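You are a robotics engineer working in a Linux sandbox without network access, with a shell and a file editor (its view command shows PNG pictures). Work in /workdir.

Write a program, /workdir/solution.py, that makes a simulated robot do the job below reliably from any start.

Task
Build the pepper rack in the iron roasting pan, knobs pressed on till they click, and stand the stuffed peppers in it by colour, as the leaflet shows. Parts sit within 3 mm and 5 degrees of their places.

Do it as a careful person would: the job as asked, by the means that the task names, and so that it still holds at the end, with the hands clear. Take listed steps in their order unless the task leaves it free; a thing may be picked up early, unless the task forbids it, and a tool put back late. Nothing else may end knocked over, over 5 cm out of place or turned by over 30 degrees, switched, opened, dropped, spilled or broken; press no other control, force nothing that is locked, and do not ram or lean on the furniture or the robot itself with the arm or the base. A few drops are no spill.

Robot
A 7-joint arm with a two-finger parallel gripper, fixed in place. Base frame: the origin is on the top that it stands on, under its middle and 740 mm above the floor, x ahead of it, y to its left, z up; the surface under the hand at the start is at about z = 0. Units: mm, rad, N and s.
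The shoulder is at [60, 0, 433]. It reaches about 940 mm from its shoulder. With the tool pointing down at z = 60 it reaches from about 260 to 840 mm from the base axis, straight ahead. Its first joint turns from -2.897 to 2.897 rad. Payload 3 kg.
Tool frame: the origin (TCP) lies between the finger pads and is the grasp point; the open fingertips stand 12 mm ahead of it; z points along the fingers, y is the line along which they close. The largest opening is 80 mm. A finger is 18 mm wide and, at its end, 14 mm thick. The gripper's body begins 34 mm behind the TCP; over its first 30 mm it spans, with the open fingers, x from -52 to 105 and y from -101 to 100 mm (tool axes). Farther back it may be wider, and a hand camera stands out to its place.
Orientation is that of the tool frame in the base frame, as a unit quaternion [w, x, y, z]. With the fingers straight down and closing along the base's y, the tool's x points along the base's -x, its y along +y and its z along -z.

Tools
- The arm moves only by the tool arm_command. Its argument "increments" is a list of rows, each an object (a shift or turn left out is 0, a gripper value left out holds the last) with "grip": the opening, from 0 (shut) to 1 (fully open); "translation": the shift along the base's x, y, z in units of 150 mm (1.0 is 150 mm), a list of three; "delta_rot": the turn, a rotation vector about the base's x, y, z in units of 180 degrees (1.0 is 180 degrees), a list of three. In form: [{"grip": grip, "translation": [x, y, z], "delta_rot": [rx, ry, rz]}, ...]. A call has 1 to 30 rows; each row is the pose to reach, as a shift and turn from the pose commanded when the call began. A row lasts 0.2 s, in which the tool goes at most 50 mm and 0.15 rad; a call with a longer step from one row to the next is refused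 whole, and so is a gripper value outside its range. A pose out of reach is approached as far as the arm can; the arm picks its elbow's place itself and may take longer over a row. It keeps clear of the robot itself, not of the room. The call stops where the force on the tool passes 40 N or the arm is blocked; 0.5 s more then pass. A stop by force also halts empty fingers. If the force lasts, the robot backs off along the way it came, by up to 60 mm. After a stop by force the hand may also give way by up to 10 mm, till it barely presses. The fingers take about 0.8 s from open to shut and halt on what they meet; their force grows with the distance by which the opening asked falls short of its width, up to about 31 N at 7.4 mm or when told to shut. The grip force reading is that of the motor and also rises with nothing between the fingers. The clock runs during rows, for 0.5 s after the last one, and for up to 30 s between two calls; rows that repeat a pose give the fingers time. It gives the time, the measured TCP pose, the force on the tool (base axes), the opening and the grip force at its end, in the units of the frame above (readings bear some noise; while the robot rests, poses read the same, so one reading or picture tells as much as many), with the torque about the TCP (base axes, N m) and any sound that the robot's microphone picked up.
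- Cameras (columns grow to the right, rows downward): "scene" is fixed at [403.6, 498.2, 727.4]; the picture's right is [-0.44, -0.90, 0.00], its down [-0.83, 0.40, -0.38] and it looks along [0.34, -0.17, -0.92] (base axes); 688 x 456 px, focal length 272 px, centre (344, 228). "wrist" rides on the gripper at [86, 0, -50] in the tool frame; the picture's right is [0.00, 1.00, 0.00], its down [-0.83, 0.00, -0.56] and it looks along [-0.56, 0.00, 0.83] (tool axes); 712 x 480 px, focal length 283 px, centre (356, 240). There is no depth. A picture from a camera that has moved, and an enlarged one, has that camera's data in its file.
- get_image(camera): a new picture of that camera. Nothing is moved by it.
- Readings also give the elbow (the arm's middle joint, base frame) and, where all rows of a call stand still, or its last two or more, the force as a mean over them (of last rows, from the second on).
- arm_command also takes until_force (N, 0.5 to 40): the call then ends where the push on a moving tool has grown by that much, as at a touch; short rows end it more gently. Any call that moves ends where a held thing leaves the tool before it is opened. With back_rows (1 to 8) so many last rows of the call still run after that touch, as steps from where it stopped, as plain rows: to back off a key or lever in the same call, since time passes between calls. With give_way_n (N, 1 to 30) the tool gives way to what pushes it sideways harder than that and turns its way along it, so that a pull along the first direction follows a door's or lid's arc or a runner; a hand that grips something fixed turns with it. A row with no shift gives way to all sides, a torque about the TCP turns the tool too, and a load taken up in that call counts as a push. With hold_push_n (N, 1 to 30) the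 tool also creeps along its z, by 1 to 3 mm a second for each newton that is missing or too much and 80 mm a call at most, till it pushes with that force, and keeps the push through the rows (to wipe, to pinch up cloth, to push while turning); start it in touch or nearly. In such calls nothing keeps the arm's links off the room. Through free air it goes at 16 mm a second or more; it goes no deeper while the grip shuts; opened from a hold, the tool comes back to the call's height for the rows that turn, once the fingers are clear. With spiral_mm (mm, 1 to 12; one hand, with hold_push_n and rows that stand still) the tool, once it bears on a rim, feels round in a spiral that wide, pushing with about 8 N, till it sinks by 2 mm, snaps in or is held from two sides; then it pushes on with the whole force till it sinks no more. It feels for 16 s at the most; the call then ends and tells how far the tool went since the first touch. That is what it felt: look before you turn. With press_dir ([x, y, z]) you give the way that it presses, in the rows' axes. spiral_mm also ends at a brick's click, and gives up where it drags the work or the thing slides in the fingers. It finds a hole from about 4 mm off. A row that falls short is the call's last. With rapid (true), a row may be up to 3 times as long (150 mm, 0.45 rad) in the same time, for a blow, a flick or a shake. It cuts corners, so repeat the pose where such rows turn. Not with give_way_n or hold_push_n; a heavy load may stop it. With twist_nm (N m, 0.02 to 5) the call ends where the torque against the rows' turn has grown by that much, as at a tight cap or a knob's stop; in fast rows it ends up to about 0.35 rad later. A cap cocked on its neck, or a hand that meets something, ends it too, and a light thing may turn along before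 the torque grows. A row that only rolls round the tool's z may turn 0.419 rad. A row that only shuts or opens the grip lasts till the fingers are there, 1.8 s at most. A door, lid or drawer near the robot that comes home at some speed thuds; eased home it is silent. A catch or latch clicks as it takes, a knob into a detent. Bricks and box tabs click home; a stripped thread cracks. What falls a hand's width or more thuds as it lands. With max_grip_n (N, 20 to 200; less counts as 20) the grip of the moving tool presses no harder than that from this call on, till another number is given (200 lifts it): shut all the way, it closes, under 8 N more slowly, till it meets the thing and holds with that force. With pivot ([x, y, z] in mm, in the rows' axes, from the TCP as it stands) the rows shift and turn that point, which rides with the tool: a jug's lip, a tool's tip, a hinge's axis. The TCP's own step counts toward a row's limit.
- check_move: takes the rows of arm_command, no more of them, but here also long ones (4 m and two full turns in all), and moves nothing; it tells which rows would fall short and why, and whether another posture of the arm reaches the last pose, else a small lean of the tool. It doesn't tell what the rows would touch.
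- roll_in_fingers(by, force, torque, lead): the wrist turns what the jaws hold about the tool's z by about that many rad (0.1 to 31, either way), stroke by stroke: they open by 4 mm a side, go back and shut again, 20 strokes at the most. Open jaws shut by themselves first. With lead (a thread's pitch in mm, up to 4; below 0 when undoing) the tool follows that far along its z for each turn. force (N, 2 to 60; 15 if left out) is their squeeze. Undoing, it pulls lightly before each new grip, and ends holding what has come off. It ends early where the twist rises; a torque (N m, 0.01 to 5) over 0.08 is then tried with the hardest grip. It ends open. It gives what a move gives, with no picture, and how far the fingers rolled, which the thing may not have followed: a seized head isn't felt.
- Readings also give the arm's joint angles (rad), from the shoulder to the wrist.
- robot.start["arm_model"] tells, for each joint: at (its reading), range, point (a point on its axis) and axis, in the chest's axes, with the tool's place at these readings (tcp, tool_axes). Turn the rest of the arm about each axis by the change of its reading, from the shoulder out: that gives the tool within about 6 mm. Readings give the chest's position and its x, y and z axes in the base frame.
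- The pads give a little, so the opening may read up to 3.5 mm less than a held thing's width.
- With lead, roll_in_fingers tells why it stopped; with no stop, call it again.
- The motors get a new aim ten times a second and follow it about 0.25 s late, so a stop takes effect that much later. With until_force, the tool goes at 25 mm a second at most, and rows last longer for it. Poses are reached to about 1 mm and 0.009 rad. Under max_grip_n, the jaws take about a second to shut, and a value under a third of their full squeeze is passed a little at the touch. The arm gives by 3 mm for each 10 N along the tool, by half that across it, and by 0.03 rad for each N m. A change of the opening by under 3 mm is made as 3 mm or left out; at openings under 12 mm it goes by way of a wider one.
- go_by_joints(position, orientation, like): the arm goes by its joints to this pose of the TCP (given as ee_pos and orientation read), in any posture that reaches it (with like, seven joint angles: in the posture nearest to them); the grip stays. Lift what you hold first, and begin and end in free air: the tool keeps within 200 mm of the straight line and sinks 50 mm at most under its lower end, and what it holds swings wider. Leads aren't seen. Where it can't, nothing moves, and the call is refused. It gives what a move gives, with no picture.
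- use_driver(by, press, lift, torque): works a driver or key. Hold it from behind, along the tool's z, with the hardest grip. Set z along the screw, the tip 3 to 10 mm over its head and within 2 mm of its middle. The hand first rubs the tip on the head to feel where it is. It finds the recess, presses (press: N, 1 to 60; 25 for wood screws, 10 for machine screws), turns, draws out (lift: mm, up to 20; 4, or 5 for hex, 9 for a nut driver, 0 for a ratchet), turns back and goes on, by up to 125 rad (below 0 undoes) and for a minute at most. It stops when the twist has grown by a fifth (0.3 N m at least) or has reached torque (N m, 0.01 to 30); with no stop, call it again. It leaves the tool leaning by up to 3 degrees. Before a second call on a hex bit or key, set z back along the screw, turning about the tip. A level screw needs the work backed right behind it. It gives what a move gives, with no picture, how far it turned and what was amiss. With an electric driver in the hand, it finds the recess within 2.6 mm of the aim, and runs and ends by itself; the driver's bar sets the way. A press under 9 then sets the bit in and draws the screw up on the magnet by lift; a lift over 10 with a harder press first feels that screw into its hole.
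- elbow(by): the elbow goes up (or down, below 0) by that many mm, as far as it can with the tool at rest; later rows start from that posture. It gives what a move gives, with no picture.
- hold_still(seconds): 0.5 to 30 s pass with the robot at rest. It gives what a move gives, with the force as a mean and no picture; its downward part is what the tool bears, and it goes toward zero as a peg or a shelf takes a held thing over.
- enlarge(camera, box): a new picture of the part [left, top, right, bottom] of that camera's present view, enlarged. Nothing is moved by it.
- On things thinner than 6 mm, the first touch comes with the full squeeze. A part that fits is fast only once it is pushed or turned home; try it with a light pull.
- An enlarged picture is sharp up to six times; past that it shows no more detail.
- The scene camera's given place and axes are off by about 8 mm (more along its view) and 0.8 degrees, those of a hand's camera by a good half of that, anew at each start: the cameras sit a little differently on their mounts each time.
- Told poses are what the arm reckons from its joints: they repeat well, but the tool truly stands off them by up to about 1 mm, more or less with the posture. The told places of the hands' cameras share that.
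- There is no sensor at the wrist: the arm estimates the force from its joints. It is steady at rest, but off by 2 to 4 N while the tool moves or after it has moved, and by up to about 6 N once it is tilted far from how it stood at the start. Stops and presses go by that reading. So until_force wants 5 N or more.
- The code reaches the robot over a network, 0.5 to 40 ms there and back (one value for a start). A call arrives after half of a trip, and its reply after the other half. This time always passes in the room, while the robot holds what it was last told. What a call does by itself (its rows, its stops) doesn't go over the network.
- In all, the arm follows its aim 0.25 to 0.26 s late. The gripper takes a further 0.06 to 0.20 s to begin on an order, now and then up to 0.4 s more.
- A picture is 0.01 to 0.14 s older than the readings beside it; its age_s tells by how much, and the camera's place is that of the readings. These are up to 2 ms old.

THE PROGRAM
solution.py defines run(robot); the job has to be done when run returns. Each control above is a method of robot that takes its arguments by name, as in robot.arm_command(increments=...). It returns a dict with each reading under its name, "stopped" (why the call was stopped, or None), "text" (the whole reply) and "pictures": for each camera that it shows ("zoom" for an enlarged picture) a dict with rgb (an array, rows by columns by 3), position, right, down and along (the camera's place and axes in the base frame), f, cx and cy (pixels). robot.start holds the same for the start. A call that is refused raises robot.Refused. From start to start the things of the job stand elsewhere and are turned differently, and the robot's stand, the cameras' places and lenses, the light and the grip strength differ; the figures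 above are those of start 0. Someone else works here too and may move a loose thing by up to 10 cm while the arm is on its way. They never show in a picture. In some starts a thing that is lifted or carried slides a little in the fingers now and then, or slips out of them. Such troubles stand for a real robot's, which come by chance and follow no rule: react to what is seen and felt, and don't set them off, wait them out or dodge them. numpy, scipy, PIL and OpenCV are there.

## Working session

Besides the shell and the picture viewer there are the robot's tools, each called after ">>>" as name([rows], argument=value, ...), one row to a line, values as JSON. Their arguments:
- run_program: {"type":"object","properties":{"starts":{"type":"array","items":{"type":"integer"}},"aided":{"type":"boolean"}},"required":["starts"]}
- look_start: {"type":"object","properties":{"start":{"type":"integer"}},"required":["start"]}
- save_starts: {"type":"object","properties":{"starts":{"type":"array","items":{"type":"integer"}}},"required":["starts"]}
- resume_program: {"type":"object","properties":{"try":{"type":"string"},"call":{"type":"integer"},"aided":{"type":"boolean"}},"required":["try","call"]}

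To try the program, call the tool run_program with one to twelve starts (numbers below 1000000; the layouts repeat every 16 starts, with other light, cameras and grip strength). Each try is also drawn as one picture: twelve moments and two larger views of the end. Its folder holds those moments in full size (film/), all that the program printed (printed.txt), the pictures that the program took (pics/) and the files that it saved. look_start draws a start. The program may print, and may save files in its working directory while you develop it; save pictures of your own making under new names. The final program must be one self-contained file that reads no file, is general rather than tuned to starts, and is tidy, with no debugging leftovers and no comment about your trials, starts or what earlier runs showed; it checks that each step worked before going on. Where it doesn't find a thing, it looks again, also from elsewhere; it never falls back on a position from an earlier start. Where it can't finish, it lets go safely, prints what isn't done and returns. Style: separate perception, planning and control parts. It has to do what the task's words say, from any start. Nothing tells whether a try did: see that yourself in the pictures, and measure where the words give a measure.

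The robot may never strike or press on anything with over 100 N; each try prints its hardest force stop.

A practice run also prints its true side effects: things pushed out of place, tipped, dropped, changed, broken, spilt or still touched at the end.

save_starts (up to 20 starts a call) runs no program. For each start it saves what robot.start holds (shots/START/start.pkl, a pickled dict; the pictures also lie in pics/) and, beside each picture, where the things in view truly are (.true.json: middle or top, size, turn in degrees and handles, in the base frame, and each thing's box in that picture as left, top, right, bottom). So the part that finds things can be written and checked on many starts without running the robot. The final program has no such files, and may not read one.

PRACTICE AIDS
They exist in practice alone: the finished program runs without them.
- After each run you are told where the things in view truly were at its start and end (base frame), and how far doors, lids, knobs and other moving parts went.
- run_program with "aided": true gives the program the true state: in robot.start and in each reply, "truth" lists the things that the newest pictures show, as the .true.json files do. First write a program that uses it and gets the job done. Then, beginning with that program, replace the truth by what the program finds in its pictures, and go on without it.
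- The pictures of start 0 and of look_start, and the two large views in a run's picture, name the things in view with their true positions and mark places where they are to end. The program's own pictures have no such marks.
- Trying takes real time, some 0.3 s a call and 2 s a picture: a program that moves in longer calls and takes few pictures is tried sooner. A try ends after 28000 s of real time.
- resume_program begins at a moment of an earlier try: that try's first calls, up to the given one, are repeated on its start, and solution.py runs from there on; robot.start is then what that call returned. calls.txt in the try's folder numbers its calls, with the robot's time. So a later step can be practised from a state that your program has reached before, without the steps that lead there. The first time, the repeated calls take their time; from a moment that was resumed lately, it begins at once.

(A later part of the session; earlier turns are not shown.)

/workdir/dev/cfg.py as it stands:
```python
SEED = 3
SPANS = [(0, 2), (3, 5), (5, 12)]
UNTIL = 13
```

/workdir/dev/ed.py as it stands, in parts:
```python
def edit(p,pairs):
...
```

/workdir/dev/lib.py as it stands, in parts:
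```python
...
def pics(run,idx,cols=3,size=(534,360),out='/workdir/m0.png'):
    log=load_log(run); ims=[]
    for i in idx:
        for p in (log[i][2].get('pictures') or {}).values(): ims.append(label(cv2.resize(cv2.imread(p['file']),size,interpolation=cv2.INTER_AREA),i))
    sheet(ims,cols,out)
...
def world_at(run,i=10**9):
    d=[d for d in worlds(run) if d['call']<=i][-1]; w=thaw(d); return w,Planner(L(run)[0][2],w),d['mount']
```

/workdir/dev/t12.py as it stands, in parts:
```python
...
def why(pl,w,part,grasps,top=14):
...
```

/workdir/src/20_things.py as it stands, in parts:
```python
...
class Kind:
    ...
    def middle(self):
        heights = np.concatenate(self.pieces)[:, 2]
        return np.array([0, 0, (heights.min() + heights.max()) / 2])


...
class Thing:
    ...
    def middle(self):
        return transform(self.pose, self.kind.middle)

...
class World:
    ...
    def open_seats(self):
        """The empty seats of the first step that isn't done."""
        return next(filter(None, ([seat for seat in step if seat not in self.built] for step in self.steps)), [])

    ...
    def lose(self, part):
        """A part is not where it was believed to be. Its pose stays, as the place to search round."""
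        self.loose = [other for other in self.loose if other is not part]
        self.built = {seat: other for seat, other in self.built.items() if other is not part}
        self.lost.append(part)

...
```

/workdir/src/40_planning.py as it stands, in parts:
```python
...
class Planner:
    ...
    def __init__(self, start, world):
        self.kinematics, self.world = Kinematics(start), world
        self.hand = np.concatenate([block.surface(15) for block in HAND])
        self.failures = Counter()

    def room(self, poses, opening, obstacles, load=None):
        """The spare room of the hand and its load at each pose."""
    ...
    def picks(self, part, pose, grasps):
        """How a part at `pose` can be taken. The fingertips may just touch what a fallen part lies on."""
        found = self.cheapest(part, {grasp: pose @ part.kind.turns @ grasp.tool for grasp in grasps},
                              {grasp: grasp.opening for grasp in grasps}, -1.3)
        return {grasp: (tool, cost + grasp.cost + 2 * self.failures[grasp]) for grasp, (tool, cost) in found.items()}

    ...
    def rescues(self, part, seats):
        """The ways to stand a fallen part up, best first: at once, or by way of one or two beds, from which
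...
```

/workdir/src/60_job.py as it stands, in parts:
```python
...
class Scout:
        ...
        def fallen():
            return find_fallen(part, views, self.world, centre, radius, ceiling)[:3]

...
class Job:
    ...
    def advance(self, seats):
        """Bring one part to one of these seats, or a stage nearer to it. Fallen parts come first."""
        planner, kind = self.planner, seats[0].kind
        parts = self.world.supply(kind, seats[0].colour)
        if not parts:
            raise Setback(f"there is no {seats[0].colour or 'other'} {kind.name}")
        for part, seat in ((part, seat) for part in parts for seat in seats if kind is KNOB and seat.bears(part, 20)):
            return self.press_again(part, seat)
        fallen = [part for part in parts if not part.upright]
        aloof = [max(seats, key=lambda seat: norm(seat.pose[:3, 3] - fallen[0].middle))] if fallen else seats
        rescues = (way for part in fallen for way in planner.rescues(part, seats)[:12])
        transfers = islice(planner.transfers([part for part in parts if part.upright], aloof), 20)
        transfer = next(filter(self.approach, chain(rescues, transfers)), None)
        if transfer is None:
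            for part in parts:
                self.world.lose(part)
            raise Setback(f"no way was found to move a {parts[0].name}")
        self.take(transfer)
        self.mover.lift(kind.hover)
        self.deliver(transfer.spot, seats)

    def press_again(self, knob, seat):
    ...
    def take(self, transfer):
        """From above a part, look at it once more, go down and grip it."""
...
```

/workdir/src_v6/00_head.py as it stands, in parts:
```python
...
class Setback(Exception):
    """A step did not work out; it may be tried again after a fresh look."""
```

```bash
cd /workdir && grep -n "DROP\|Setback\|TAKE\|refit" runs/026_start147/out.txt | cut -c1-170 | sed -n 1,60p; cat dev/t12.py | head -50
```

```text
10:[59] TAKE leg 5.9 [-52.0, -30.0, 0.0] [-23.0, -30.0] [0.0, 0.0, 56.0]  87.5
16:[99]  refit leg sup 0.78 clear 0.89 doubt 0.14 ev 205 [452, -160, 35] az0 tilt0 3
17:[104] TAKE leg 3.1 [21.0, -42.0, 0.0] [44.0, -42.0] [0.0, 0.0, 43.0]  136.0
19:[113] DROP leg 0 of 22 [135.0, -176.0, 122.0]
20:[115] Setback: dropped on purpose.
25:[148]  refit leg sup 0.84 clear 0.66 doubt 0.14 ev 220 [164, -136, 11] az54 tilt107 3
27:[148] Setback: no way was found to move a leg.
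29:[178]  refit leg sup 0.79 clear 0.68 doubt 0.17 ev 204 [164, -136, 11] az54 tilt107 3
30:[178] Setback: no way was found to move a leg.
32:[208]  refit leg sup 0.79 clear 0.67 doubt 0.12 ev 208 [163, -136, 11] az54 tilt107 3
33:[208] Setback: no way was found to move a leg.
35:[238]  refit leg sup 0.84 clear 0.65 doubt 0.14 ev 226 [164, -136, 11] az54 tilt107 3
36:[238] Setback: no way was found to move a leg.
38:[268]  refit leg sup 0.84 clear 0.67 doubt 0.13 ev 227 [164, -136, 11] az54 tilt107 3
39:[268] Setback: no way was found to move a leg.
41:[298]  refit leg sup 0.78 clear 0.69 doubt 0.13 ev 221 [164, -136, 12] az54 tilt108 3
42:[305] TAKE leg 14.6 [197.0, 30.0, 18.0] [47.0, 25.0] [13.0, 20.0, 20.0] phi-16 slantFalse to [299, -3, 24] az-45 tilt90 396.1
46:[334]  refit leg sup 0.82 clear 0.91 doubt 0.15 ev 208 [299, -4, 23] az-46 tilt91 3
47:[338] TAKE leg 2.6 [-41.0, -49.0, -0.0] [59.0, 42.0] [-3.3, 0.0, 56.7] phi42 slantFalse to [372, -78, 35] az0 tilt0 439.4
51:[365]  refit leg sup 0.78 clear 0.90 doubt 0.15 ev 179 [373, -78, 35] az0 tilt0 3
52:[369] TAKE leg 2.7 [-31.0, -15.0, 0.0] [44.0, -15.0] [0.0, 0.0, 35.0]  477.3
57:[399]  refit leg sup 0.88 clear 0.90 doubt 0.16 ev 221 [293, 4, 36] az0 tilt0 3
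58:[403] TAKE plate 1.9 [28.0, -0.0, 0.0] [59.0, -0.0] [0.0, 0.0, 3.0]  517.3
63:[431]  refit plate sup 1.00 clear 0.91 doubt 0.18 ev 602 [373, -78, 52] az0 tilt0 3
64:[436] TAKE knob 1.8 [50.0, -36.0, 0.0] [-1.0, -36.0] [0.0, 0.0, 25.0]  557.4
66:[443] DROP knob 6 of 11 [253.0, -158.0, 126.0]
67:[445] Setback: dropped on purpose.
72:[475]  refit knob sup 0.96 clear 0.87 doubt 0.14 ev 190 [180, -110, 13] az6 tilt84 3
73:[479] TAKE knob 0.4 [-2.0, -0.0, 0.0] [7.0, -0.0] [0.0, 0.0, 25.0]  625.4
80:[500] Setback: no way was found to move a knob.
82:[530]  refit knob sup 0.97 clear 0.87 doubt 0.17 ev 191 [180, -110, 13] az6 tilt83 3
83:[530] Setback: no way was found to move a knob.
85:[560]  refit knob sup 0.97 clear 0.87 doubt 0.16 ev 191 [180, -110, 13] az6 tilt83 3
86:[560] Setback: no way was found to move a knob.
88:[590]  refit knob sup 0.97 clear 0.87 doubt 0.14 ev 193 [180, -110, 13] az6 tilt84 3
89:[590] Setback: no way was found to move a knob.
91:[620]  refit knob sup 0.98 clear 0.87 doubt 0.18 ev 195 [180, -110, 13] az6 tilt83 3
92:[620] Setback: no way was found to move a knob.
94:[650]  refit knob sup 0.95 clear 0.87 doubt 0.17 ev 186 [180, -110, 13] az6 tilt83 3
95:[650] Setback: no way was found to move a knob.
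97:[680]  refit knob sup 0.97 clear 0.87 doubt 0.16 ev 192 [180, -110, 13] az6 tilt83 3
98:[680] Setback: no way was found to move a knob.
100:[710]  refit knob sup 0.97 clear 0.87 doubt 0.16 ev 191 [180, -110, 13] az6 tilt83 3
101:[710] Setback: no way was found to move a knob.
103:[740]  refit knob sup 0.97 clear 0.87 doubt 0.17 ev 193 [180, -110, 13] az6 tilt83 3
104:[740] Setback: no way was found to move a knob.
106:[770]  refit knob sup 0.95 clear 0.87 doubt 0.15 ev 186 [180, -110, 12] az6 tilt83 3
107:[770] Setback: no way was found to move a knob.
109:[800]  refit knob sup 0.96 clear 0.87 doubt 0.16 ev 189 [180, -110, 13] az6 tilt83 3
110:[800] Setback: no way was found to move a knob.
112:[830]  refit knob sup 0.95 clear 0.87 doubt 0.16 ev 188 [180, -110, 13] az7 tilt84 3
113:[830] Setback: no way was found to move a knob.
115:[860]  refit knob sup 0.97 clear 0.87 doubt 0.16 ev 190 [180, -110, 13] az6 tilt83 3
116:[860] Setback: no way was found to move a knob.
118:[890]  refit knob sup 0.96 clear 0.87 doubt 0.15 ev 188 [180, -110, 13] az6 tilt84 3
119:[890] Setback: no way was found to move a knob.
exec(open('/workdir/dev/lib.py').read())
def why(pl,w,part,grasps,top=14):
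    obs=w.obstacles(part); rows=[]
    names={id(TABLE):'table',**{id(b):'stand%d'%i for i,b in enumerate(STAND)},**{id(b):'holder%d'%i for i,b in enumerate(w.holders)}}
    obs=[TABLE]+STAND+w.holders; lab=[names[id(b)] for b in obs]
    for t in w.things(part):
        for j,b in enumerate(t.blocks()): obs.append(b); lab.append(t.kind.name+str(j))
    for g in grasps:
        for T in part.pose@part.kind.turns@g.tool:
            p=polar(T)
            if abs(p[4])>1.75 or abs(p[5])>0.9: continue
            F=transform(T,np.concatenate([Block(*s).surface(7) for s in finger_spans(g.opening)])); H=transform(T,pl.hand)
            f=np.array([b.distance(F).min() for b in obs]); h=np.array([b.distance(H).min() for b in obs])
            st=[pl.strain(raised(T,z)[None],obs)[0] for z in (0,70)]
            rows.append((min(f.min()-1,h.min()-6),f'g{g.tool[:3,3].round()} w{g.width} head/lean/roll {np.degrees(p[3:]).round()} fing {f.min():.1f} {lab[f.argmin()]} hand {h.min():.1f} {lab[h.argmin()]} strain {np.round(st,1)}'))
    for r in sorted(rows,key=lambda r:-r[0])[:top]: print('  ',r[1])
if __name__=='__main__':
    for run in sys.argv[1:]:
        w,pl,m=world_at(run); part=next(p for p in w.loose if not p.upright)
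        print(run,part.middle.round(),np.degrees(tilt_of(part.pose)).round(),'picks',len(pl.picks(part,part.pose,part.kind.fallen.grasps)),'rescues',len(pl.rescues(part,w.open_seats())),xyt(w.leaflet.pose))
        why(pl,w,part,part.kind.fallen.grasps)
```

View /workdir/runs/026_start147/film.png

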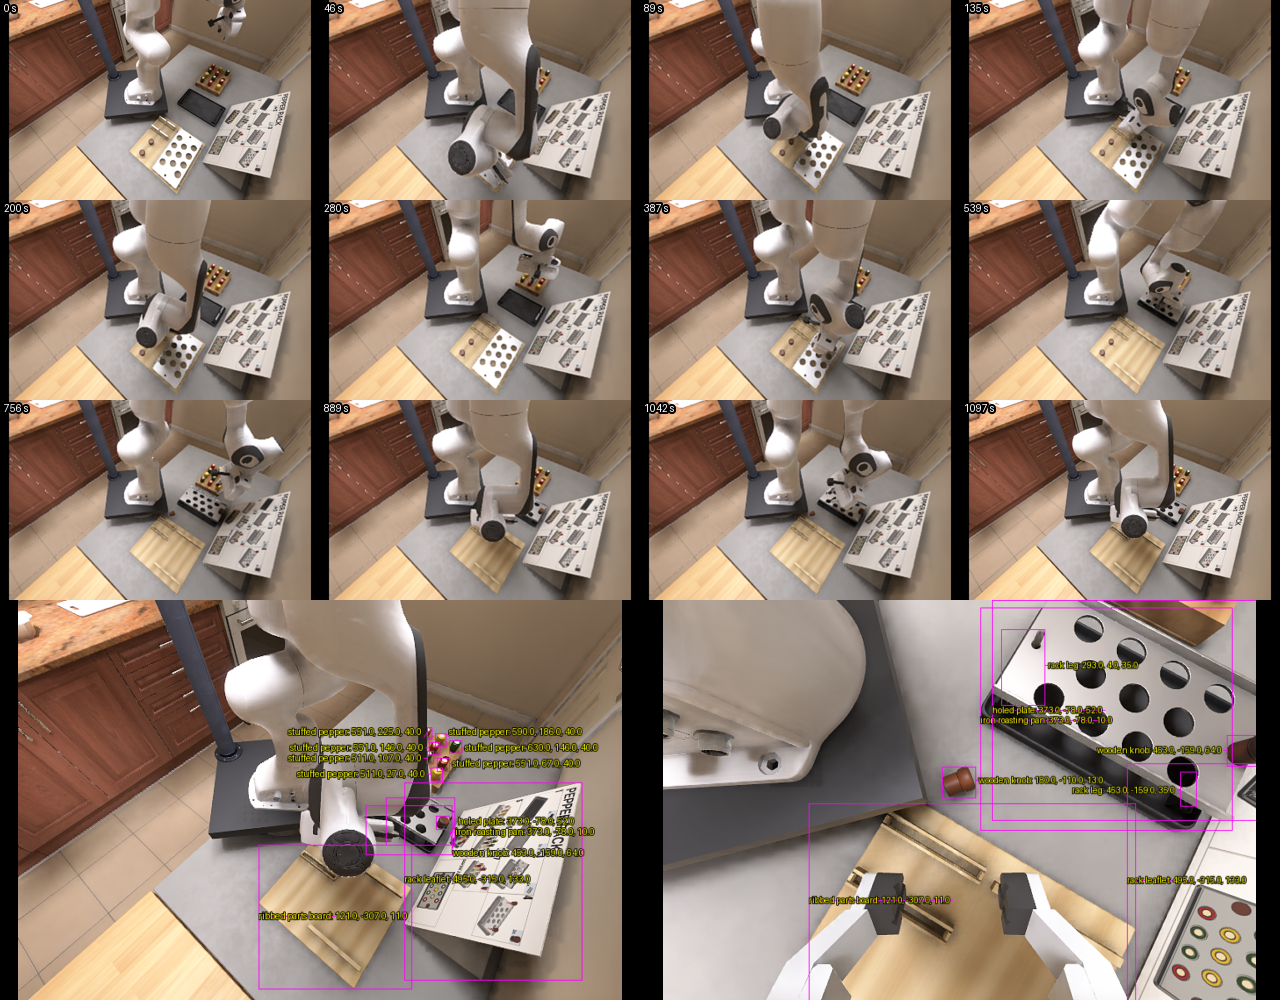

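```bash
cd /workdir && OMP_NUM_THREADS=1 python dev/t12.py 026_start147 2>&1 | cut -c1-200 | head -20; for s in 148 150; do echo == $s; grep "DROP\|Setback\|TAKE\|refit\|fallen" runs/026_start$s/out.txt | cut -c1-150 | awk '/DROP (yellow|green|red)/{f=1} f' | head -32; done
```

```text
026_start147 [ 180. -110.   13.] 84.0 picks 0 rescues 0 [ 425.2 -247.2    0.  -134.5]
   g[-4.  0. 27.] w27 head/lean/roll [ 46. -36.   0.] fing 2.6 table hand -0.1 plate1 strain [0.  0.8]
   g[-4.  0. 27.] w27 head/lean/roll [ 46. -36.   0.] fing 2.6 table hand -0.1 plate1 strain [0.  0.8]
   g[-4.  0. 27.] w27 head/lean/roll [ 48. -35.  15.] fing -5.9 table hand 3.2 plate1 strain [0.  0.6]
   g[-4.  0. 27.] w27 head/lean/roll [ 44. -35. -15.] fing -5.9 table hand 0.1 plate0 strain [0.  0.8]
   g[-4.  0. 27.] w27 head/lean/roll [ 48. -35.  15.] fing -5.9 table hand 3.2 plate1 strain [0.  0.6]
   g[-4.  0. 27.] w27 head/lean/roll [ 44. -35. -15.] fing -5.9 table hand 0.1 plate0 strain [0.  0.8]
   g[-3.  0. 28.] w27 head/lean/roll [ 48. -47.  15.] fing -6.4 table hand -1.0 plate0 strain [0. 0.]
   g[-3.  0. 28.] w27 head/lean/roll [ 48. -47.  15.] fing -6.4 table hand -1.0 plate0 strain [0. 0.]
   g[ 4.  0. 26.] w27 head/lean/roll [224.  23.  15.] fing -5.0 table hand -1.4 plate1 strain [0.1 1.1]
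   g[ 4.  0. 26.] w27 head/lean/roll [224.  23.  15.] fing -5.0 table hand -1.4 plate1 strain [0.1 1.1]
   g[ 4.  0. 26.] w27 head/lean/roll [-132.   23.  -15.] fing -5.0 table hand -2.1 pan1 strain [1.5 1.7]
   g[ 4.  0. 26.] w27 head/lean/roll [-132.   23.  -15.] fing -5.0 table hand -2.1 pan1 strain [1.5 1.7]
   g[-3.  0. 28.] w27 head/lean/roll [ 46. -48.   0.] fing 2.1 table hand -2.2 pan1 strain [0. 0.]
   g[-3.  0. 28.] w27 head/lean/roll [ 46. -48.   0.] fing 2.1 table hand -2.2 pan1 strain [0. 0.]
== 148
[343] DROP yellow pepper 0 of 33 [803.0, 399.0, 156.0]
[345] Setback: dropped on purpose.
[381]  refit yellow pepper sup 0.58 clear 0.76 doubt 0.11 ev 145 [802, 405, 37] az101 tilt11 3
[381] fallen yellow pepper 140 11 0.44/0.58[810, 403, 25] az33 tilt135 0.44/0.52[798, 399, 55] az17 tilt161 0.38/0.50[801, 417, 34] az113 tilt83
[393]  refit yellow pepper sup 0.38 clear 0.39 doubt 0.19 ev -10 [747, 452, 23] az40 tilt85 3
[405]  refit yellow pepper sup 0.43 clear 0.46 doubt 0.14 ev 1 [791, 417, 51] az-53 tilt124 3
[418]  refit yellow pepper sup 0.39 clear 0.49 doubt 0.37 ev 19 [855, 375, 30] az-50 tilt90 3
[449]  refit yellow pepper sup 0.28 clear 0.04 doubt 0.31 ev -72 [791, 413, 40] az-131 tilt177 3
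[449] fallen yellow pepper 520 9 0.77/0.47[755, 391, 69] az25 tilt90 0.81/0.47[754, 392, 73] az24 tilt99 0.64/0.77[726, 386, 79] az17 tilt89
[461]  refit yellow pepper sup 0.38 clear -0.12 doubt 0.13 ev -49 [777, 396, 52] az-83 tilt156 3
[471]  refit yellow pepper sup 0.32 clear 0.05 doubt 0.17 ev -58 [754, 392, 68] az27 tilt83 3
[481]  refit yellow pepper sup 0.35 clear 0.03 doubt 0.14 ev -55 [750, 391, 78] az24 tilt98 3
[481] Setback: there is no yellow pepper.
[516]  refit yellow pepper sup 0.67 clear 0.84 doubt 0.16 ev 191 [800, 405, 36] az87 tilt9 3
[516] Setback: no way was found to move a yellow pepper.
[551]  refit yellow pepper sup 0.59 clear 0.52 doubt 0.17 ev 147 [803, 399, 41] az100 tilt20 3
[551] fallen yellow pepper 140 9 0.73/0.48[803, 400, 39] az100 tilt20 0.40/0.64[797, 422, 36] az-77 tilt80 0.73/0.48[803, 400, 39] az100 tilt20
[564]  refit yellow pepper sup 0.61 clear 0.42 doubt 0.08 ev 153 [803, 399, 39] az101 tilt20 3
[564] Setback: no way was found to move a yellow pepper.
[597]  refit yellow pepper sup 0.62 clear 0.42 doubt 0.10 ev 163 [803, 400, 39] az99 tilt20 3
[617] Setback: no way was found to move a yellow pepper.
[651]  refit yellow pepper sup 0.60 clear 0.44 doubt 0.10 ev 162 [803, 400, 39] az100 tilt20 3
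[673] Setback: no way was found to move a yellow pepper.
[706]  refit yellow pepper sup 0.65 clear 0.43 doubt 0.09 ev 178 [803, 400, 39] az100 tilt20 3
[706] Setback: no way was found to move a yellow pepper.
[740]  refit yellow pepper sup 0.61 clear 0.43 doubt 0.11 ev 159 [802, 400, 39] az99 tilt20 3
[764] Setback: no way was found to move a yellow pepper.
[797]  refit yellow pepper sup 0.59 clear 0.45 doubt 0.09 ev 146 [803, 400, 39] az101 tilt20 3
[797] fallen yellow pepper 140 13 0.45/0.54[807, 401, 38] az49 tilt158 0.37/0.58[798, 421, 35] az-75 tilt82 0.45/0.57[807, 405, 27] az50 tilt134
[810]  refit yellow pepper sup 0.62 clear 0.43 doubt 0.10 ev 167 [803, 400, 39] az100 tilt20 3
[810] Setback: no way was found to move a yellow pepper.
[844]  refit yellow pepper sup 0.63 clear 0.44 doubt 0.10 ev 170 [803, 399, 39] az100 tilt20 3
== 150
[639] DROP green pepper 0 of 12 [643.0, 319.0, 152.0]
[641] Setback: dropped on purpose.
[674] TAKE green pepper 2.0 [-29.0, -0.0, 0.0] [-49.0, -0.0] [0.0, 0.0, 62.0]  908.6
[675] Setback: the green pepper is not where it was.
[707] TAKE green pepper 2.4 [1.0, -0.0, 0.0] [-49.0, -0.0] [0.0, 0.0, 66.0]  942.8
[723] Setback: the green pepper did not go home.
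[731] Setback: the green pepper did not go home.
[738] Setback: the green pepper did not go home.
[757]  refit green pepper sup 0.76 clear 0.67 doubt 0.22 ev 103 [723, 316, 58] az66 tilt174 3
[757] Setback: no way was found to move a green pepper.
[788]  refit green pepper sup 0.75 clear 0.66 doubt 0.24 ev 103 [724, 316, 58] az74 tilt172 3
[809] Setback: no way was found to move a green pepper.
[838]  refit green pepper sup 0.71 clear 0.61 doubt 0.25 ev 81 [725, 316, 52] az79 tilt171 3
[838] Setback: no way was found to move a green pepper.
[869]  refit green pepper sup 0.73 clear 0.67 doubt 0.23 ev 99 [723, 315, 52] az67 tilt168 3
[869] Setback: no way was found to move a green pepper.
[899]  refit green pepper sup 0.75 clear 0.64 doubt 0.28 ev 99 [724, 315, 43] az68 tilt164 3
[899] Setback: no way was found to move a green pepper.
[928]  refit green pepper sup 0.76 clear 0.67 doubt 0.25 ev 103 [724, 315, 36] az60 tilt158 3
[928] Setback: no way was found to move a green pepper.
[949] fallen green pepper 140 19 0.84/0.89[730, 321, 52] az49 tilt74 0.85/0.89[730, 321, 49] az49 tilt85 0.84/0.89[730, 321, 52] az49 tilt74
[961]  refit green pepper sup 0.86 clear 0.90 doubt 0.26 ev 222 [729, 319, 50] az49 tilt75 3
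[966] TAKE green pepper 3.4 [23.0, -3.0, 0.0] [39.0, 44.0] [-4.8, 0.0, 57.5] phi72 slantTrue to [723, 240, 40] az0 tilt0 1320.4
[1005]  refit green pepper sup 0.79 clear 0.24 doubt 0.21 ev 161 [718, 243, 63] az-25 tilt169 3
[1005] Setback: no way was found to move a green pepper.
[1035]  refit green pepper sup 0.81 clear 0.19 doubt 0.20 ev 185 [717, 243, 60] az-24 tilt166 3
[1045]  refit green pepper sup 0.63 clear 0.92 doubt 0.14 ev 185 [721, 247, 39] az175 tilt9 3
[1050] TAKE green pepper 0.7 [-32.0, -3.0, 0.0] [0.0, -12.0] [0.0, 0.0, 62.0]  1435.8
[1084] TAKE green pepper 2.3 [-0.0, -12.0, 0.0] [-49.0, -12.0] [0.0, 0.0, 62.0]  1475.4
[1115] Setback: a pepper does not stand in its place.
[1147] TAKE green pepper 5.0 [-19.0, -0.0, 0.0] [-49.0, -0.0] [0.0, 0.0, 66.0]  1544.5
[1148] Setback: the green pepper is not where it was.
```

```bash
cd /workdir && OMP_NUM_THREADS=1 python dev/t12.py 026_start148 2>&1 | cut -c1-200 | head -12; cat dev/lib.py | grep -n "^def " ; sed -n '/^\[597\]/,/^\[651\]/p' runs/026_start148/out.txt | cut -c1-160 | head -20; grep -c . runs/026_start148/calls.txt; sed -n 596,620p runs/026_start148/calls.txt | cut -c1-140
```

```text
026_start148 [803. 400.  39.] 20.0 picks 0 rescues 0 [ 711.4   57.7    0.  -127.1]
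   g[ 0.  0. 66.] w27 head/lean/roll [-94.  -5.  -5.] fing 15.8 pepper0 hand 30.4 pepper1 strain [inf inf]
   g[ 0.  0. 70.] w27 head/lean/roll [-79. -19. -10.] fing 14.6 pepper0 hand 20.2 pepper1 strain [inf inf]
   g[ 0.  0. 66.] w27 head/lean/roll [-94.   7.  -5.] fing 14.6 pepper0 hand 27.4 pepper1 strain [inf inf]
   g[ 0.  0. 66.] w27 head/lean/roll [-94. -13.  -5.] fing 14.3 pepper1 hand 22.4 pepper1 strain [inf inf]
   g[ 0.  0. 70.] w27 head/lean/roll [-94. -17.  -5.] fing 14.1 pepper0 hand 21.9 pepper1 strain [inf inf]
   g[ 0.  0. 70.] w27 head/lean/roll [-65. -22. -14.] fing 14.1 pepper0 hand 20.0 pepper1 strain [inf inf]
   g[ 0.  0. 62.] w27 head/lean/roll [-93.   7.  -5.] fing 13.4 pepper0 hand 24.0 pepper1 strain [inf inf]
   g[ 0.  0. 66.] w27 head/lean/roll [ 86. -19.   5.] fing 13.4 pepper0 hand 20.5 pepper1 strain [inf inf]
   g[ 0.  0. 66.] w27 head/lean/roll [-94.  19.  -5.] fing 13.4 pepper0 hand 20.5 pepper1 strain [inf inf]
   g[ 0.  0. 66.] w27 head/lean/roll [-79. -15. -10.] fing 13.3 pepper0 hand 20.8 pepper1 strain [inf inf]
   g[ 0.  0. 66.] w27 head/lean/roll [-64.   2. -14.] fing 13.3 holder8 hand 29.5 pepper1 strain [inf inf]
5:def draw(view,items,size=None):
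13:def sheet(ims,cols,out='/workdir/m0.png'):
17:def label(im,t): cv2.putText(im,str(t),(3,16),0,0.55,(255,0,255),2); return im
18:def xyt(T): return np.r_[T[:3,3],np.degrees(yaw_of(T))].round(1)
19:def load_log(run):
29:def with_rgb(r):
48:def pics(run,idx,cols=3,size=(534,360),out='/workdir/m0.png'):
53:def calls(run,a=0,b=None):
59:def L(run):
62:def last_reading(run,i):
64:def told_mount(run):
67:def view_at(run,i,mount):
71:def dev_of(run): return pickle.load(open(f'/workdir/runs/{run}/dev.pkl','rb'))
73:def tv(t): return np.r_[t['centre'],t.get('yaw') or 0,t.get('tilt') or 0]
74:def truth_at(run,i,name=''):
76:def truth_moves(run,name='',limit=25):
87:def pose_of(r):
89:def carries(run):
104:def slides(run,lim=1.9):
111:def image_calls(run): return [i for i,(n,k,r) in enumerate(L(run)) if n=='get_image' and 'wrist' in r['pictures']]
112:def views_from(run,idx,cam):
116:def calibrated(run):
128:def pmap(f,items):
132:def thaw(d):
140:def worlds(run): return pickle.load(open(f'/workdir/runs/{run}/worlds.pkl','rb'))
141:def world_at(run,i=10**9):
[597]  refit yellow pepper sup 0.62 clear 0.42 doubt 0.10 ev 163 [803, 400, 39] az99 tilt20 3
[597]  see green pepper sup 0.81 clear 0.88 doubt 0.22 [-0.7, 0.3] 0.0
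[597]  see green pepper sup 0.63 clear 0.94 doubt 0.13 [-0.2, 0.1] 0.0
[597]  see red pepper sup 0.77 clear 0.91 doubt 0.15 [-0.4, 0.2] 0.0
[597]  see red pepper sup 0.82 clear 0.88 doubt 0.17 [-0.5, 0.2] 0.0
[597]  see red pepper sup 0.73 clear 0.90 doubt 0.13 [-0.5, 0.4] 0.0
[597]  see green pepper sup 0.79 clear 0.91 doubt 0.15 [-0.3, 0.1] 0.0
[607]  see green pepper sup 1.00 clear 0.91 doubt 0.14 [-0.1, -0.0] 0.0
[617]  see green pepper sup 0.68 clear 0.95 doubt 0.06 [-0.2, -0.2] 0.0
[617]  see green pepper sup 1.00 clear 0.84 doubt 0.25 [0.5, -0.1] 0.0
[617]  see red pepper sup 0.96 clear 0.89 doubt 0.18 [0.1, -0.1] 0.0
[617]  see green pepper sup 0.88 clear 0.96 doubt 0.14 [0.2, 0.1] 0.0
[617]  see red pepper sup 1.00 clear 0.89 doubt 0.21 [0.2, -0.1] 0.0
[617]  see red pepper sup 0.89 clear 0.94 doubt 0.16 [0.1, 0.1] 0.0
[617]  see red pepper sup 0.96 clear 0.92 doubt 0.16 [0.1, -0.2] 0.0
[617]  see green pepper sup 1.00 clear 0.90 doubt 0.17 [0.1, -0.1] 0.0
[617]  see green pepper sup 1.00 clear 0.91 doubt 0.14 [0.2, 0.2] 0.0
[617] Setback: no way was found to move a yellow pepper.
[628]  pan plate 3 1.00/0.07/324 ([0.8, -0.6], -0.2)
[651]  refit yellow pepper sup 0.60 clear 0.44 doubt 0.10 ev 162 [803, 400, 39] az100 tilt20 3
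1005
596 920.8 s arm_command
597 920.8 s enlarge
598 922.1 s check_move
599 926.1 s arm_command
600 929.8 s arm_command
601 929.9 s get_image
602 930.0 s check_move
603 933.1 s arm_command
604 933.2 s get_image
605 933.3 s check_move
606 938.0 s arm_command
607 938.0 s get_image
608 938.3 s check_move
609 940.2 s arm_command
610 940.3 s enlarge
611 940.4 s check_move
612 943.2 s arm_command
613 943.3 s enlarge
614 943.6 s check_move
615 947.5 s arm_command
616 951.3 s arm_command
617 951.4 s enlarge
618 954.6 s arm_command
619 954.8 s check_move
620 957.1 s arm_command
```

```bash
cd /workdir && cat > /tmp/q1.py <<'E'
exec(open('/workdir/dev/t12.py').read().split("if __name__")[0])
for i in (150,):
    w,pl,m=world_at('026_start147',i); part=next(p for p in w.loose if not p.upright)
    print(part.middle.round(),'picks',len(pl.picks(part,part.pose,part.kind.fallen.grasps)),'rescues',len(pl.rescues(part,w.open_seats())))
    why(pl,w,part,part.kind.fallen.grasps,16)
pics('026_start147',[140,144,148],3)
E
OMP_NUM_THREADS=1 python /tmp/q1.py | cut -c1-170; sed -n 136,150p runs/026_start147/calls.txt; grep "^\[1[45][0-9]\]" runs/026_start146/out.txt | cut -c1-150 | head; grep "Setback\|TAKE\|refit\|DROP" runs/026_start146/out.txt | cut -c1-170 | sed -n 1,45p
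```

```text
[ 163. -136.   11.] picks 0 rescues 0
   g[13. 20. 20.] w40 head/lean/roll [ 17. -48. -17.] fing -2.2 holder2 hand 2.7 pan1 strain [0. 0.]
   g[13. 20. 20.] w40 head/lean/roll [197.  31.  17.] fing -2.3 holder2 hand 5.3 pan1 strain [0.  0.6]
   g[13. 20. 20.] w40 head/lean/roll [ 17. -36. -17.] fing -2.4 holder2 hand 5.6 pan1 strain [0.  0.2]
   g[ 13. -20.  20.] w40 head/lean/roll [ 21. -48. -17.] fing -2.4 stand0 hand 7.7 stand0 strain [0.  0.1]
   g[12. 38. 20.] w40 head/lean/roll [196.   6.  17.] fing -2.5 table hand 5.7 pan1 strain [0.1 0.5]
   g[13. 38. 20.] w40 head/lean/roll [196.  31.  17.] fing -3.1 table hand 2.8 pan1 strain [0.  0.2]
   g[13. 38. 20.] w40 head/lean/roll [ 16. -36. -17.] fing -3.2 table hand 3.0 pan1 strain [0. 0.]
   g[12. 20. 20.] w40 head/lean/roll [197.  21.  17.] fing -3.3 holder2 hand 5.0 stand0 strain [0.  0.9]
   g[ 13. -20.  20.] w40 head/lean/roll [ 21. -36. -17.] fing -2.4 stand0 hand 1.3 stand0 strain [0. 1.]
   g[ 13. -20.  22.] w40 head/lean/roll [ 21. -36. -25.] fing -3.0 table hand 1.1 stand0 strain [0.  0.8]
   g[12. 38. 20.] w40 head/lean/roll [196.  21.  17.] fing -4.0 table hand 3.1 pan1 strain [0.  0.6]
   g[ 13. -20.  18.] w40 head/lean/roll [ 21. -48.  -8.] fing -4.1 holder2 hand 7.5 stand0 strain [0.  0.2]
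   g[ 13. -20.  18.] w40 head/lean/roll [ 21. -36.  -8.] fing -4.3 holder2 hand 0.6 stand0 strain [0.  1.1]
   g[13. 38. 20.] w40 head/lean/roll [ 16. -48. -17.] fing -2.9 table hand 0.4 pan1 strain [0. 0.]
   g[ 9. 38. 20.] w40 head/lean/roll [196.   6.  17.] fing -4.9 table hand 4.6 pan1 strain [0.1 0.5]
   g[13. 20. 18.] w40 head/lean/roll [ 17. -48.  -8.] fing -6.5 holder2 hand 7.5 plate1 strain [0. 0.]
136 172.0 s go_by_joints
137 172.0 s get_image
138 188.9 s check_move
139 191.3 s arm_command
140 191.3 s enlarge
141 191.4 s check_move
142 194.2 s arm_command
143 195.8 s go_by_joints
144 195.8 s enlarge
145 195.9 s check_move
146 200.2 s arm_command
147 201.6 s go_by_joints
148 201.6 s enlarge
149 203.9 s arm_command
150 204.1 s check_move
[144]  pan pan 3 1.00/0.09/274 ([0.1, -0.1], -0.0)
[154]  see leg sup 0.21 clear 0.00 doubt 0.12 [4.1, -1.2] -0.5
[154] find leg 0 of 2 [] | [(0.43, 0.62, 220, -222), (0.32, 0.57, 248, -196), (0.4, 0.6, 193, -247), (0.43, 0.61, 166, -271), (0.42, 0.62, 151, -285)]
[154] fallen leg 140 13 0.79/0.91[144, -202, 11] az38 tilt90 0.79/0.91[144, -203, 11] az38 tilt90 0.67/0.66[159, -221, 13] az38 tilt87
[85]  refit knob sup 0.96 clear 0.85 doubt 0.17 ev 189 [39, -306, 14] az-138 tilt87 3
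[90] TAKE leg 6.3 [3.0, -30.0, -0.0] [-46.0, -30.0] [0.0, 0.0, 56.0]  133.3
[118]  refit leg sup 0.87 clear 0.90 doubt 0.14 ev 244 [485, 72, 36] az0 tilt0 3
[122] TAKE leg 2.8 [9.0, -42.0, 0.0] [-35.0, -42.0] [0.0, 0.0, 43.0]  167.2
[131] DROP leg 0 of 15 [165.0, -180.0, 121.0]
[133] Setback: dropped on purpose.
[164]  refit leg sup 0.93 clear 0.92 doubt 0.12 ev 183 [128, -215, 11] az-142 tilt90 3
[183]  refit knob sup 0.89 clear 0.88 doubt 0.19 ev 169 [61, -243, 20] az-170 tilt83 3
[187] TAKE leg 12.1 [20.0, -42.0, 0.0] [147.0, -42.0] [13.0, 20.0, 20.0] phi-75 slantFalse to [315, -65, 24] az39 tilt90 285.1
[222]  refit leg sup 0.95 clear 0.90 doubt 0.18 ev 255 [300, -77, 23] az-141 tilt90 3
[226] TAKE leg 7.1 [-118.0, -40.0, 1.0] [129.0, 50.0] [-3.8, 0.0, 56.2] phi50 slantFalse to [396, 0, 35] az0 tilt0 333.4
[269]  refit leg sup 0.77 clear 0.91 doubt 0.15 ev 178 [396, 2, 35] az0 tilt0 3
[273] TAKE leg 2.5 [40.0, -15.0, 0.0] [-35.0, -15.0] [0.0, 0.0, 35.0]  404.1
[299]  refit leg sup 0.88 clear 0.92 doubt 0.20 ev 220 [307, -71, 36] az0 tilt0 3
[303] TAKE plate 1.4 [11.0, -0.0, 0.0] [-51.0, -0.0] [0.0, 0.0, 3.0]  434.2
[332]  refit plate sup 1.00 clear 0.92 doubt 0.15 ev 598 [396, 0, 52] az0 tilt0 3
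[339] TAKE knob 4.4 [137.0, 27.0, 0.0] [-4.0, -40.0] [4.3, 0.0, 26.5] phi-60 slantTrue to [226, -280, 24] az0 tilt0 478.9
[367]  refit knob sup 0.96 clear 0.82 doubt 0.16 ev 143 [229, -286, 25] az0 tilt0 3
[371] TAKE knob 4.5 [-78.0, -47.0, 0.0] [64.0, 16.0] [-2.9, 0.0, 28.0] phi36 slantTrue to [279, -279, 24] az0 tilt0 520.2
[397]  refit knob sup 0.96 clear 0.83 doubt 0.20 ev 141 [271, -280, 25] az0 tilt0 3
[401] TAKE knob 1.7 [44.0, -24.0, 0.0] [-5.0, -24.0] [0.0, 0.0, 25.0]  559.1
[426] TAKE knob 0.0 [-7.0, -0.0, 0.0] [-1.0, -0.0] [0.0, 0.0, 25.0]  583.0
[435] DROP knob 4 of 11 [404.0, -171.0, 121.0]
[437] Setback: dropped on purpose.
[466]  refit knob sup 0.89 clear 0.86 doubt 0.16 ev 173 [449, -151, 12] az63 tilt84 3
[466] Setback: no way was found to move a knob.
[494]  refit knob sup 0.89 clear 0.86 doubt 0.16 ev 173 [449, -150, 13] az63 tilt84 3
[494] Setback: no way was found to move a knob.
[522]  refit knob sup 0.86 clear 0.86 doubt 0.18 ev 164 [449, -150, 13] az63 tilt84 3
[526] TAKE knob 12.3 [-6.0, -15.0, 6.0] [-74.0, 0.0] [4.0, 0.0, 16.0] phi-45 slantFalse to [219, -332, 22] az-48 tilt84 744.3
[555]  refit knob sup 0.91 clear 0.86 doubt 0.20 ev 177 [219, -332, 22] az-49 tilt86 3
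[559] TAKE knob 3.8 [15.0, -38.0, 0.0] [41.0, 28.0] [-3.7, 0.0, 27.3] phi48 slantTrue to [226, -280, 24] az0 tilt0 790.7
[574] Setback: a move ended early: out of reach, approached as far as the arm can.
[609]  refit knob sup 1.00 clear 0.85 doubt 0.15 ev 148 [220, -278, 25] az0 tilt0 3
[613] TAKE knob 0.5 [0.0, -12.0, 0.0] [-1.0, -12.0] [0.0, 0.0, 25.0]  852.2
[639] TAKE yellow pepper 1.8 [-11.0, -12.0, 0.0] [-0.0, -12.0] [0.0, 0.0, 62.0]  880.4
[665] TAKE yellow pepper 1.1 [-24.0, -0.0, 0.0] [-6.0, -0.0] [0.0, 0.0, 62.0]  909.5
[691] TAKE yellow pepper 0.4 [-23.0, -0.0, 0.0] [4.0, -0.0] [0.0, 0.0, 62.0]  939.0
[717] TAKE green pepper 2.5 [-4.0, -12.0, 0.0] [-55.0, -12.0] [0.0, 0.0, 62.0]  971.3
[743] TAKE green pepper 2.6 [-19.0, -12.0, 0.0] [-60.0, -12.0] [0.0, 0.0, 62.0]  1004.2
[769] TAKE green pepper 1.0 [-26.0, -0.0, 0.0] [-43.0, -0.0] [0.0, 0.0, 62.0]  1035.3
[778] DROP green pepper 6 of 14 [419.0, 176.0, 152.0]
[780] Setback: dropped on purpose.
[809]  refit green pepper sup 0.70 clear 0.91 doubt 0.15 ev 235 [424, 179, 38] az0 tilt0 3
[813] TAKE green pepper 0.9 [3.0, -0.0, 0.0] [-43.0, -0.0] [0.0, 0.0, 62.0]  1089.0
```

```bash
cd /workdir && cat > /tmp/e2.py <<'E'
exec(open('dev/ed.py').read())
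edit('src/40_planning.py',[
('''        self.failures = Counter()
''','''        self.failures = Counter()
        self.daring = 0.0
'''),
('''        """How a part at `pose` can be taken. The fingertips may just touch what a fallen part lies on."""
''','''        """How a part at `pose` can be taken. The fingertips may just touch what a fallen part lies on; with
        some daring (mm), tighter places are tried as well, since the hand feels its way down."""
'''),
('''{grasp: grasp.opening for grasp in grasps}, -1.3)
''','''{grasp: grasp.opening for grasp in grasps}, -1.3 - self.daring)
'''),
])
edit('src/60_job.py',[
('''        if transfer is None:
            for part in parts:
                self.world.lose(part)
            raise Setback(f"no way was found to move a {parts[0].name}")
        self.take(transfer)
''','''        if transfer is None:
            planner.daring = min(planner.daring + 2, 6)
            for part in parts:
                self.world.lose(part)
            raise Setback(f"no way was found to move a {parts[0].name}")
        self.take(transfer)
        planner.daring *= transfer.part.upright and bool(fallen)
'''),
])
E
python /tmp/e2.py; grep -n "daring" src/*.py
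```

```text
src/40_planning.py:113:        self.daring = 0.0
src/40_planning.py:161:        some daring (mm), tighter places are tried as well, since the hand feels its way down."""
src/40_planning.py:163:                              {grasp: grasp.opening for grasp in grasps}, -1.3 - self.daring)
src/60_job.py:258:            planner.daring = min(planner.daring + 2, 6)
src/60_job.py:263:        planner.daring *= transfer.part.upright and bool(fallen)
```

```bash
cd /workdir && sed -i 's/        planner.daring \*= transfer.part.upright and bool(fallen)/        planner.daring = 0.0/' src/60_job.py && printf 'SEED = 3\nSPANS = [(0, 2), (3, 5), (5, 12)]\nUNTIL = 5\n' > dev/cfg.py && ./mk.sh dev/hooks.py dev/cfg.py dev/drop.py dev/spy.py
```

```text
2148 solution.py
```

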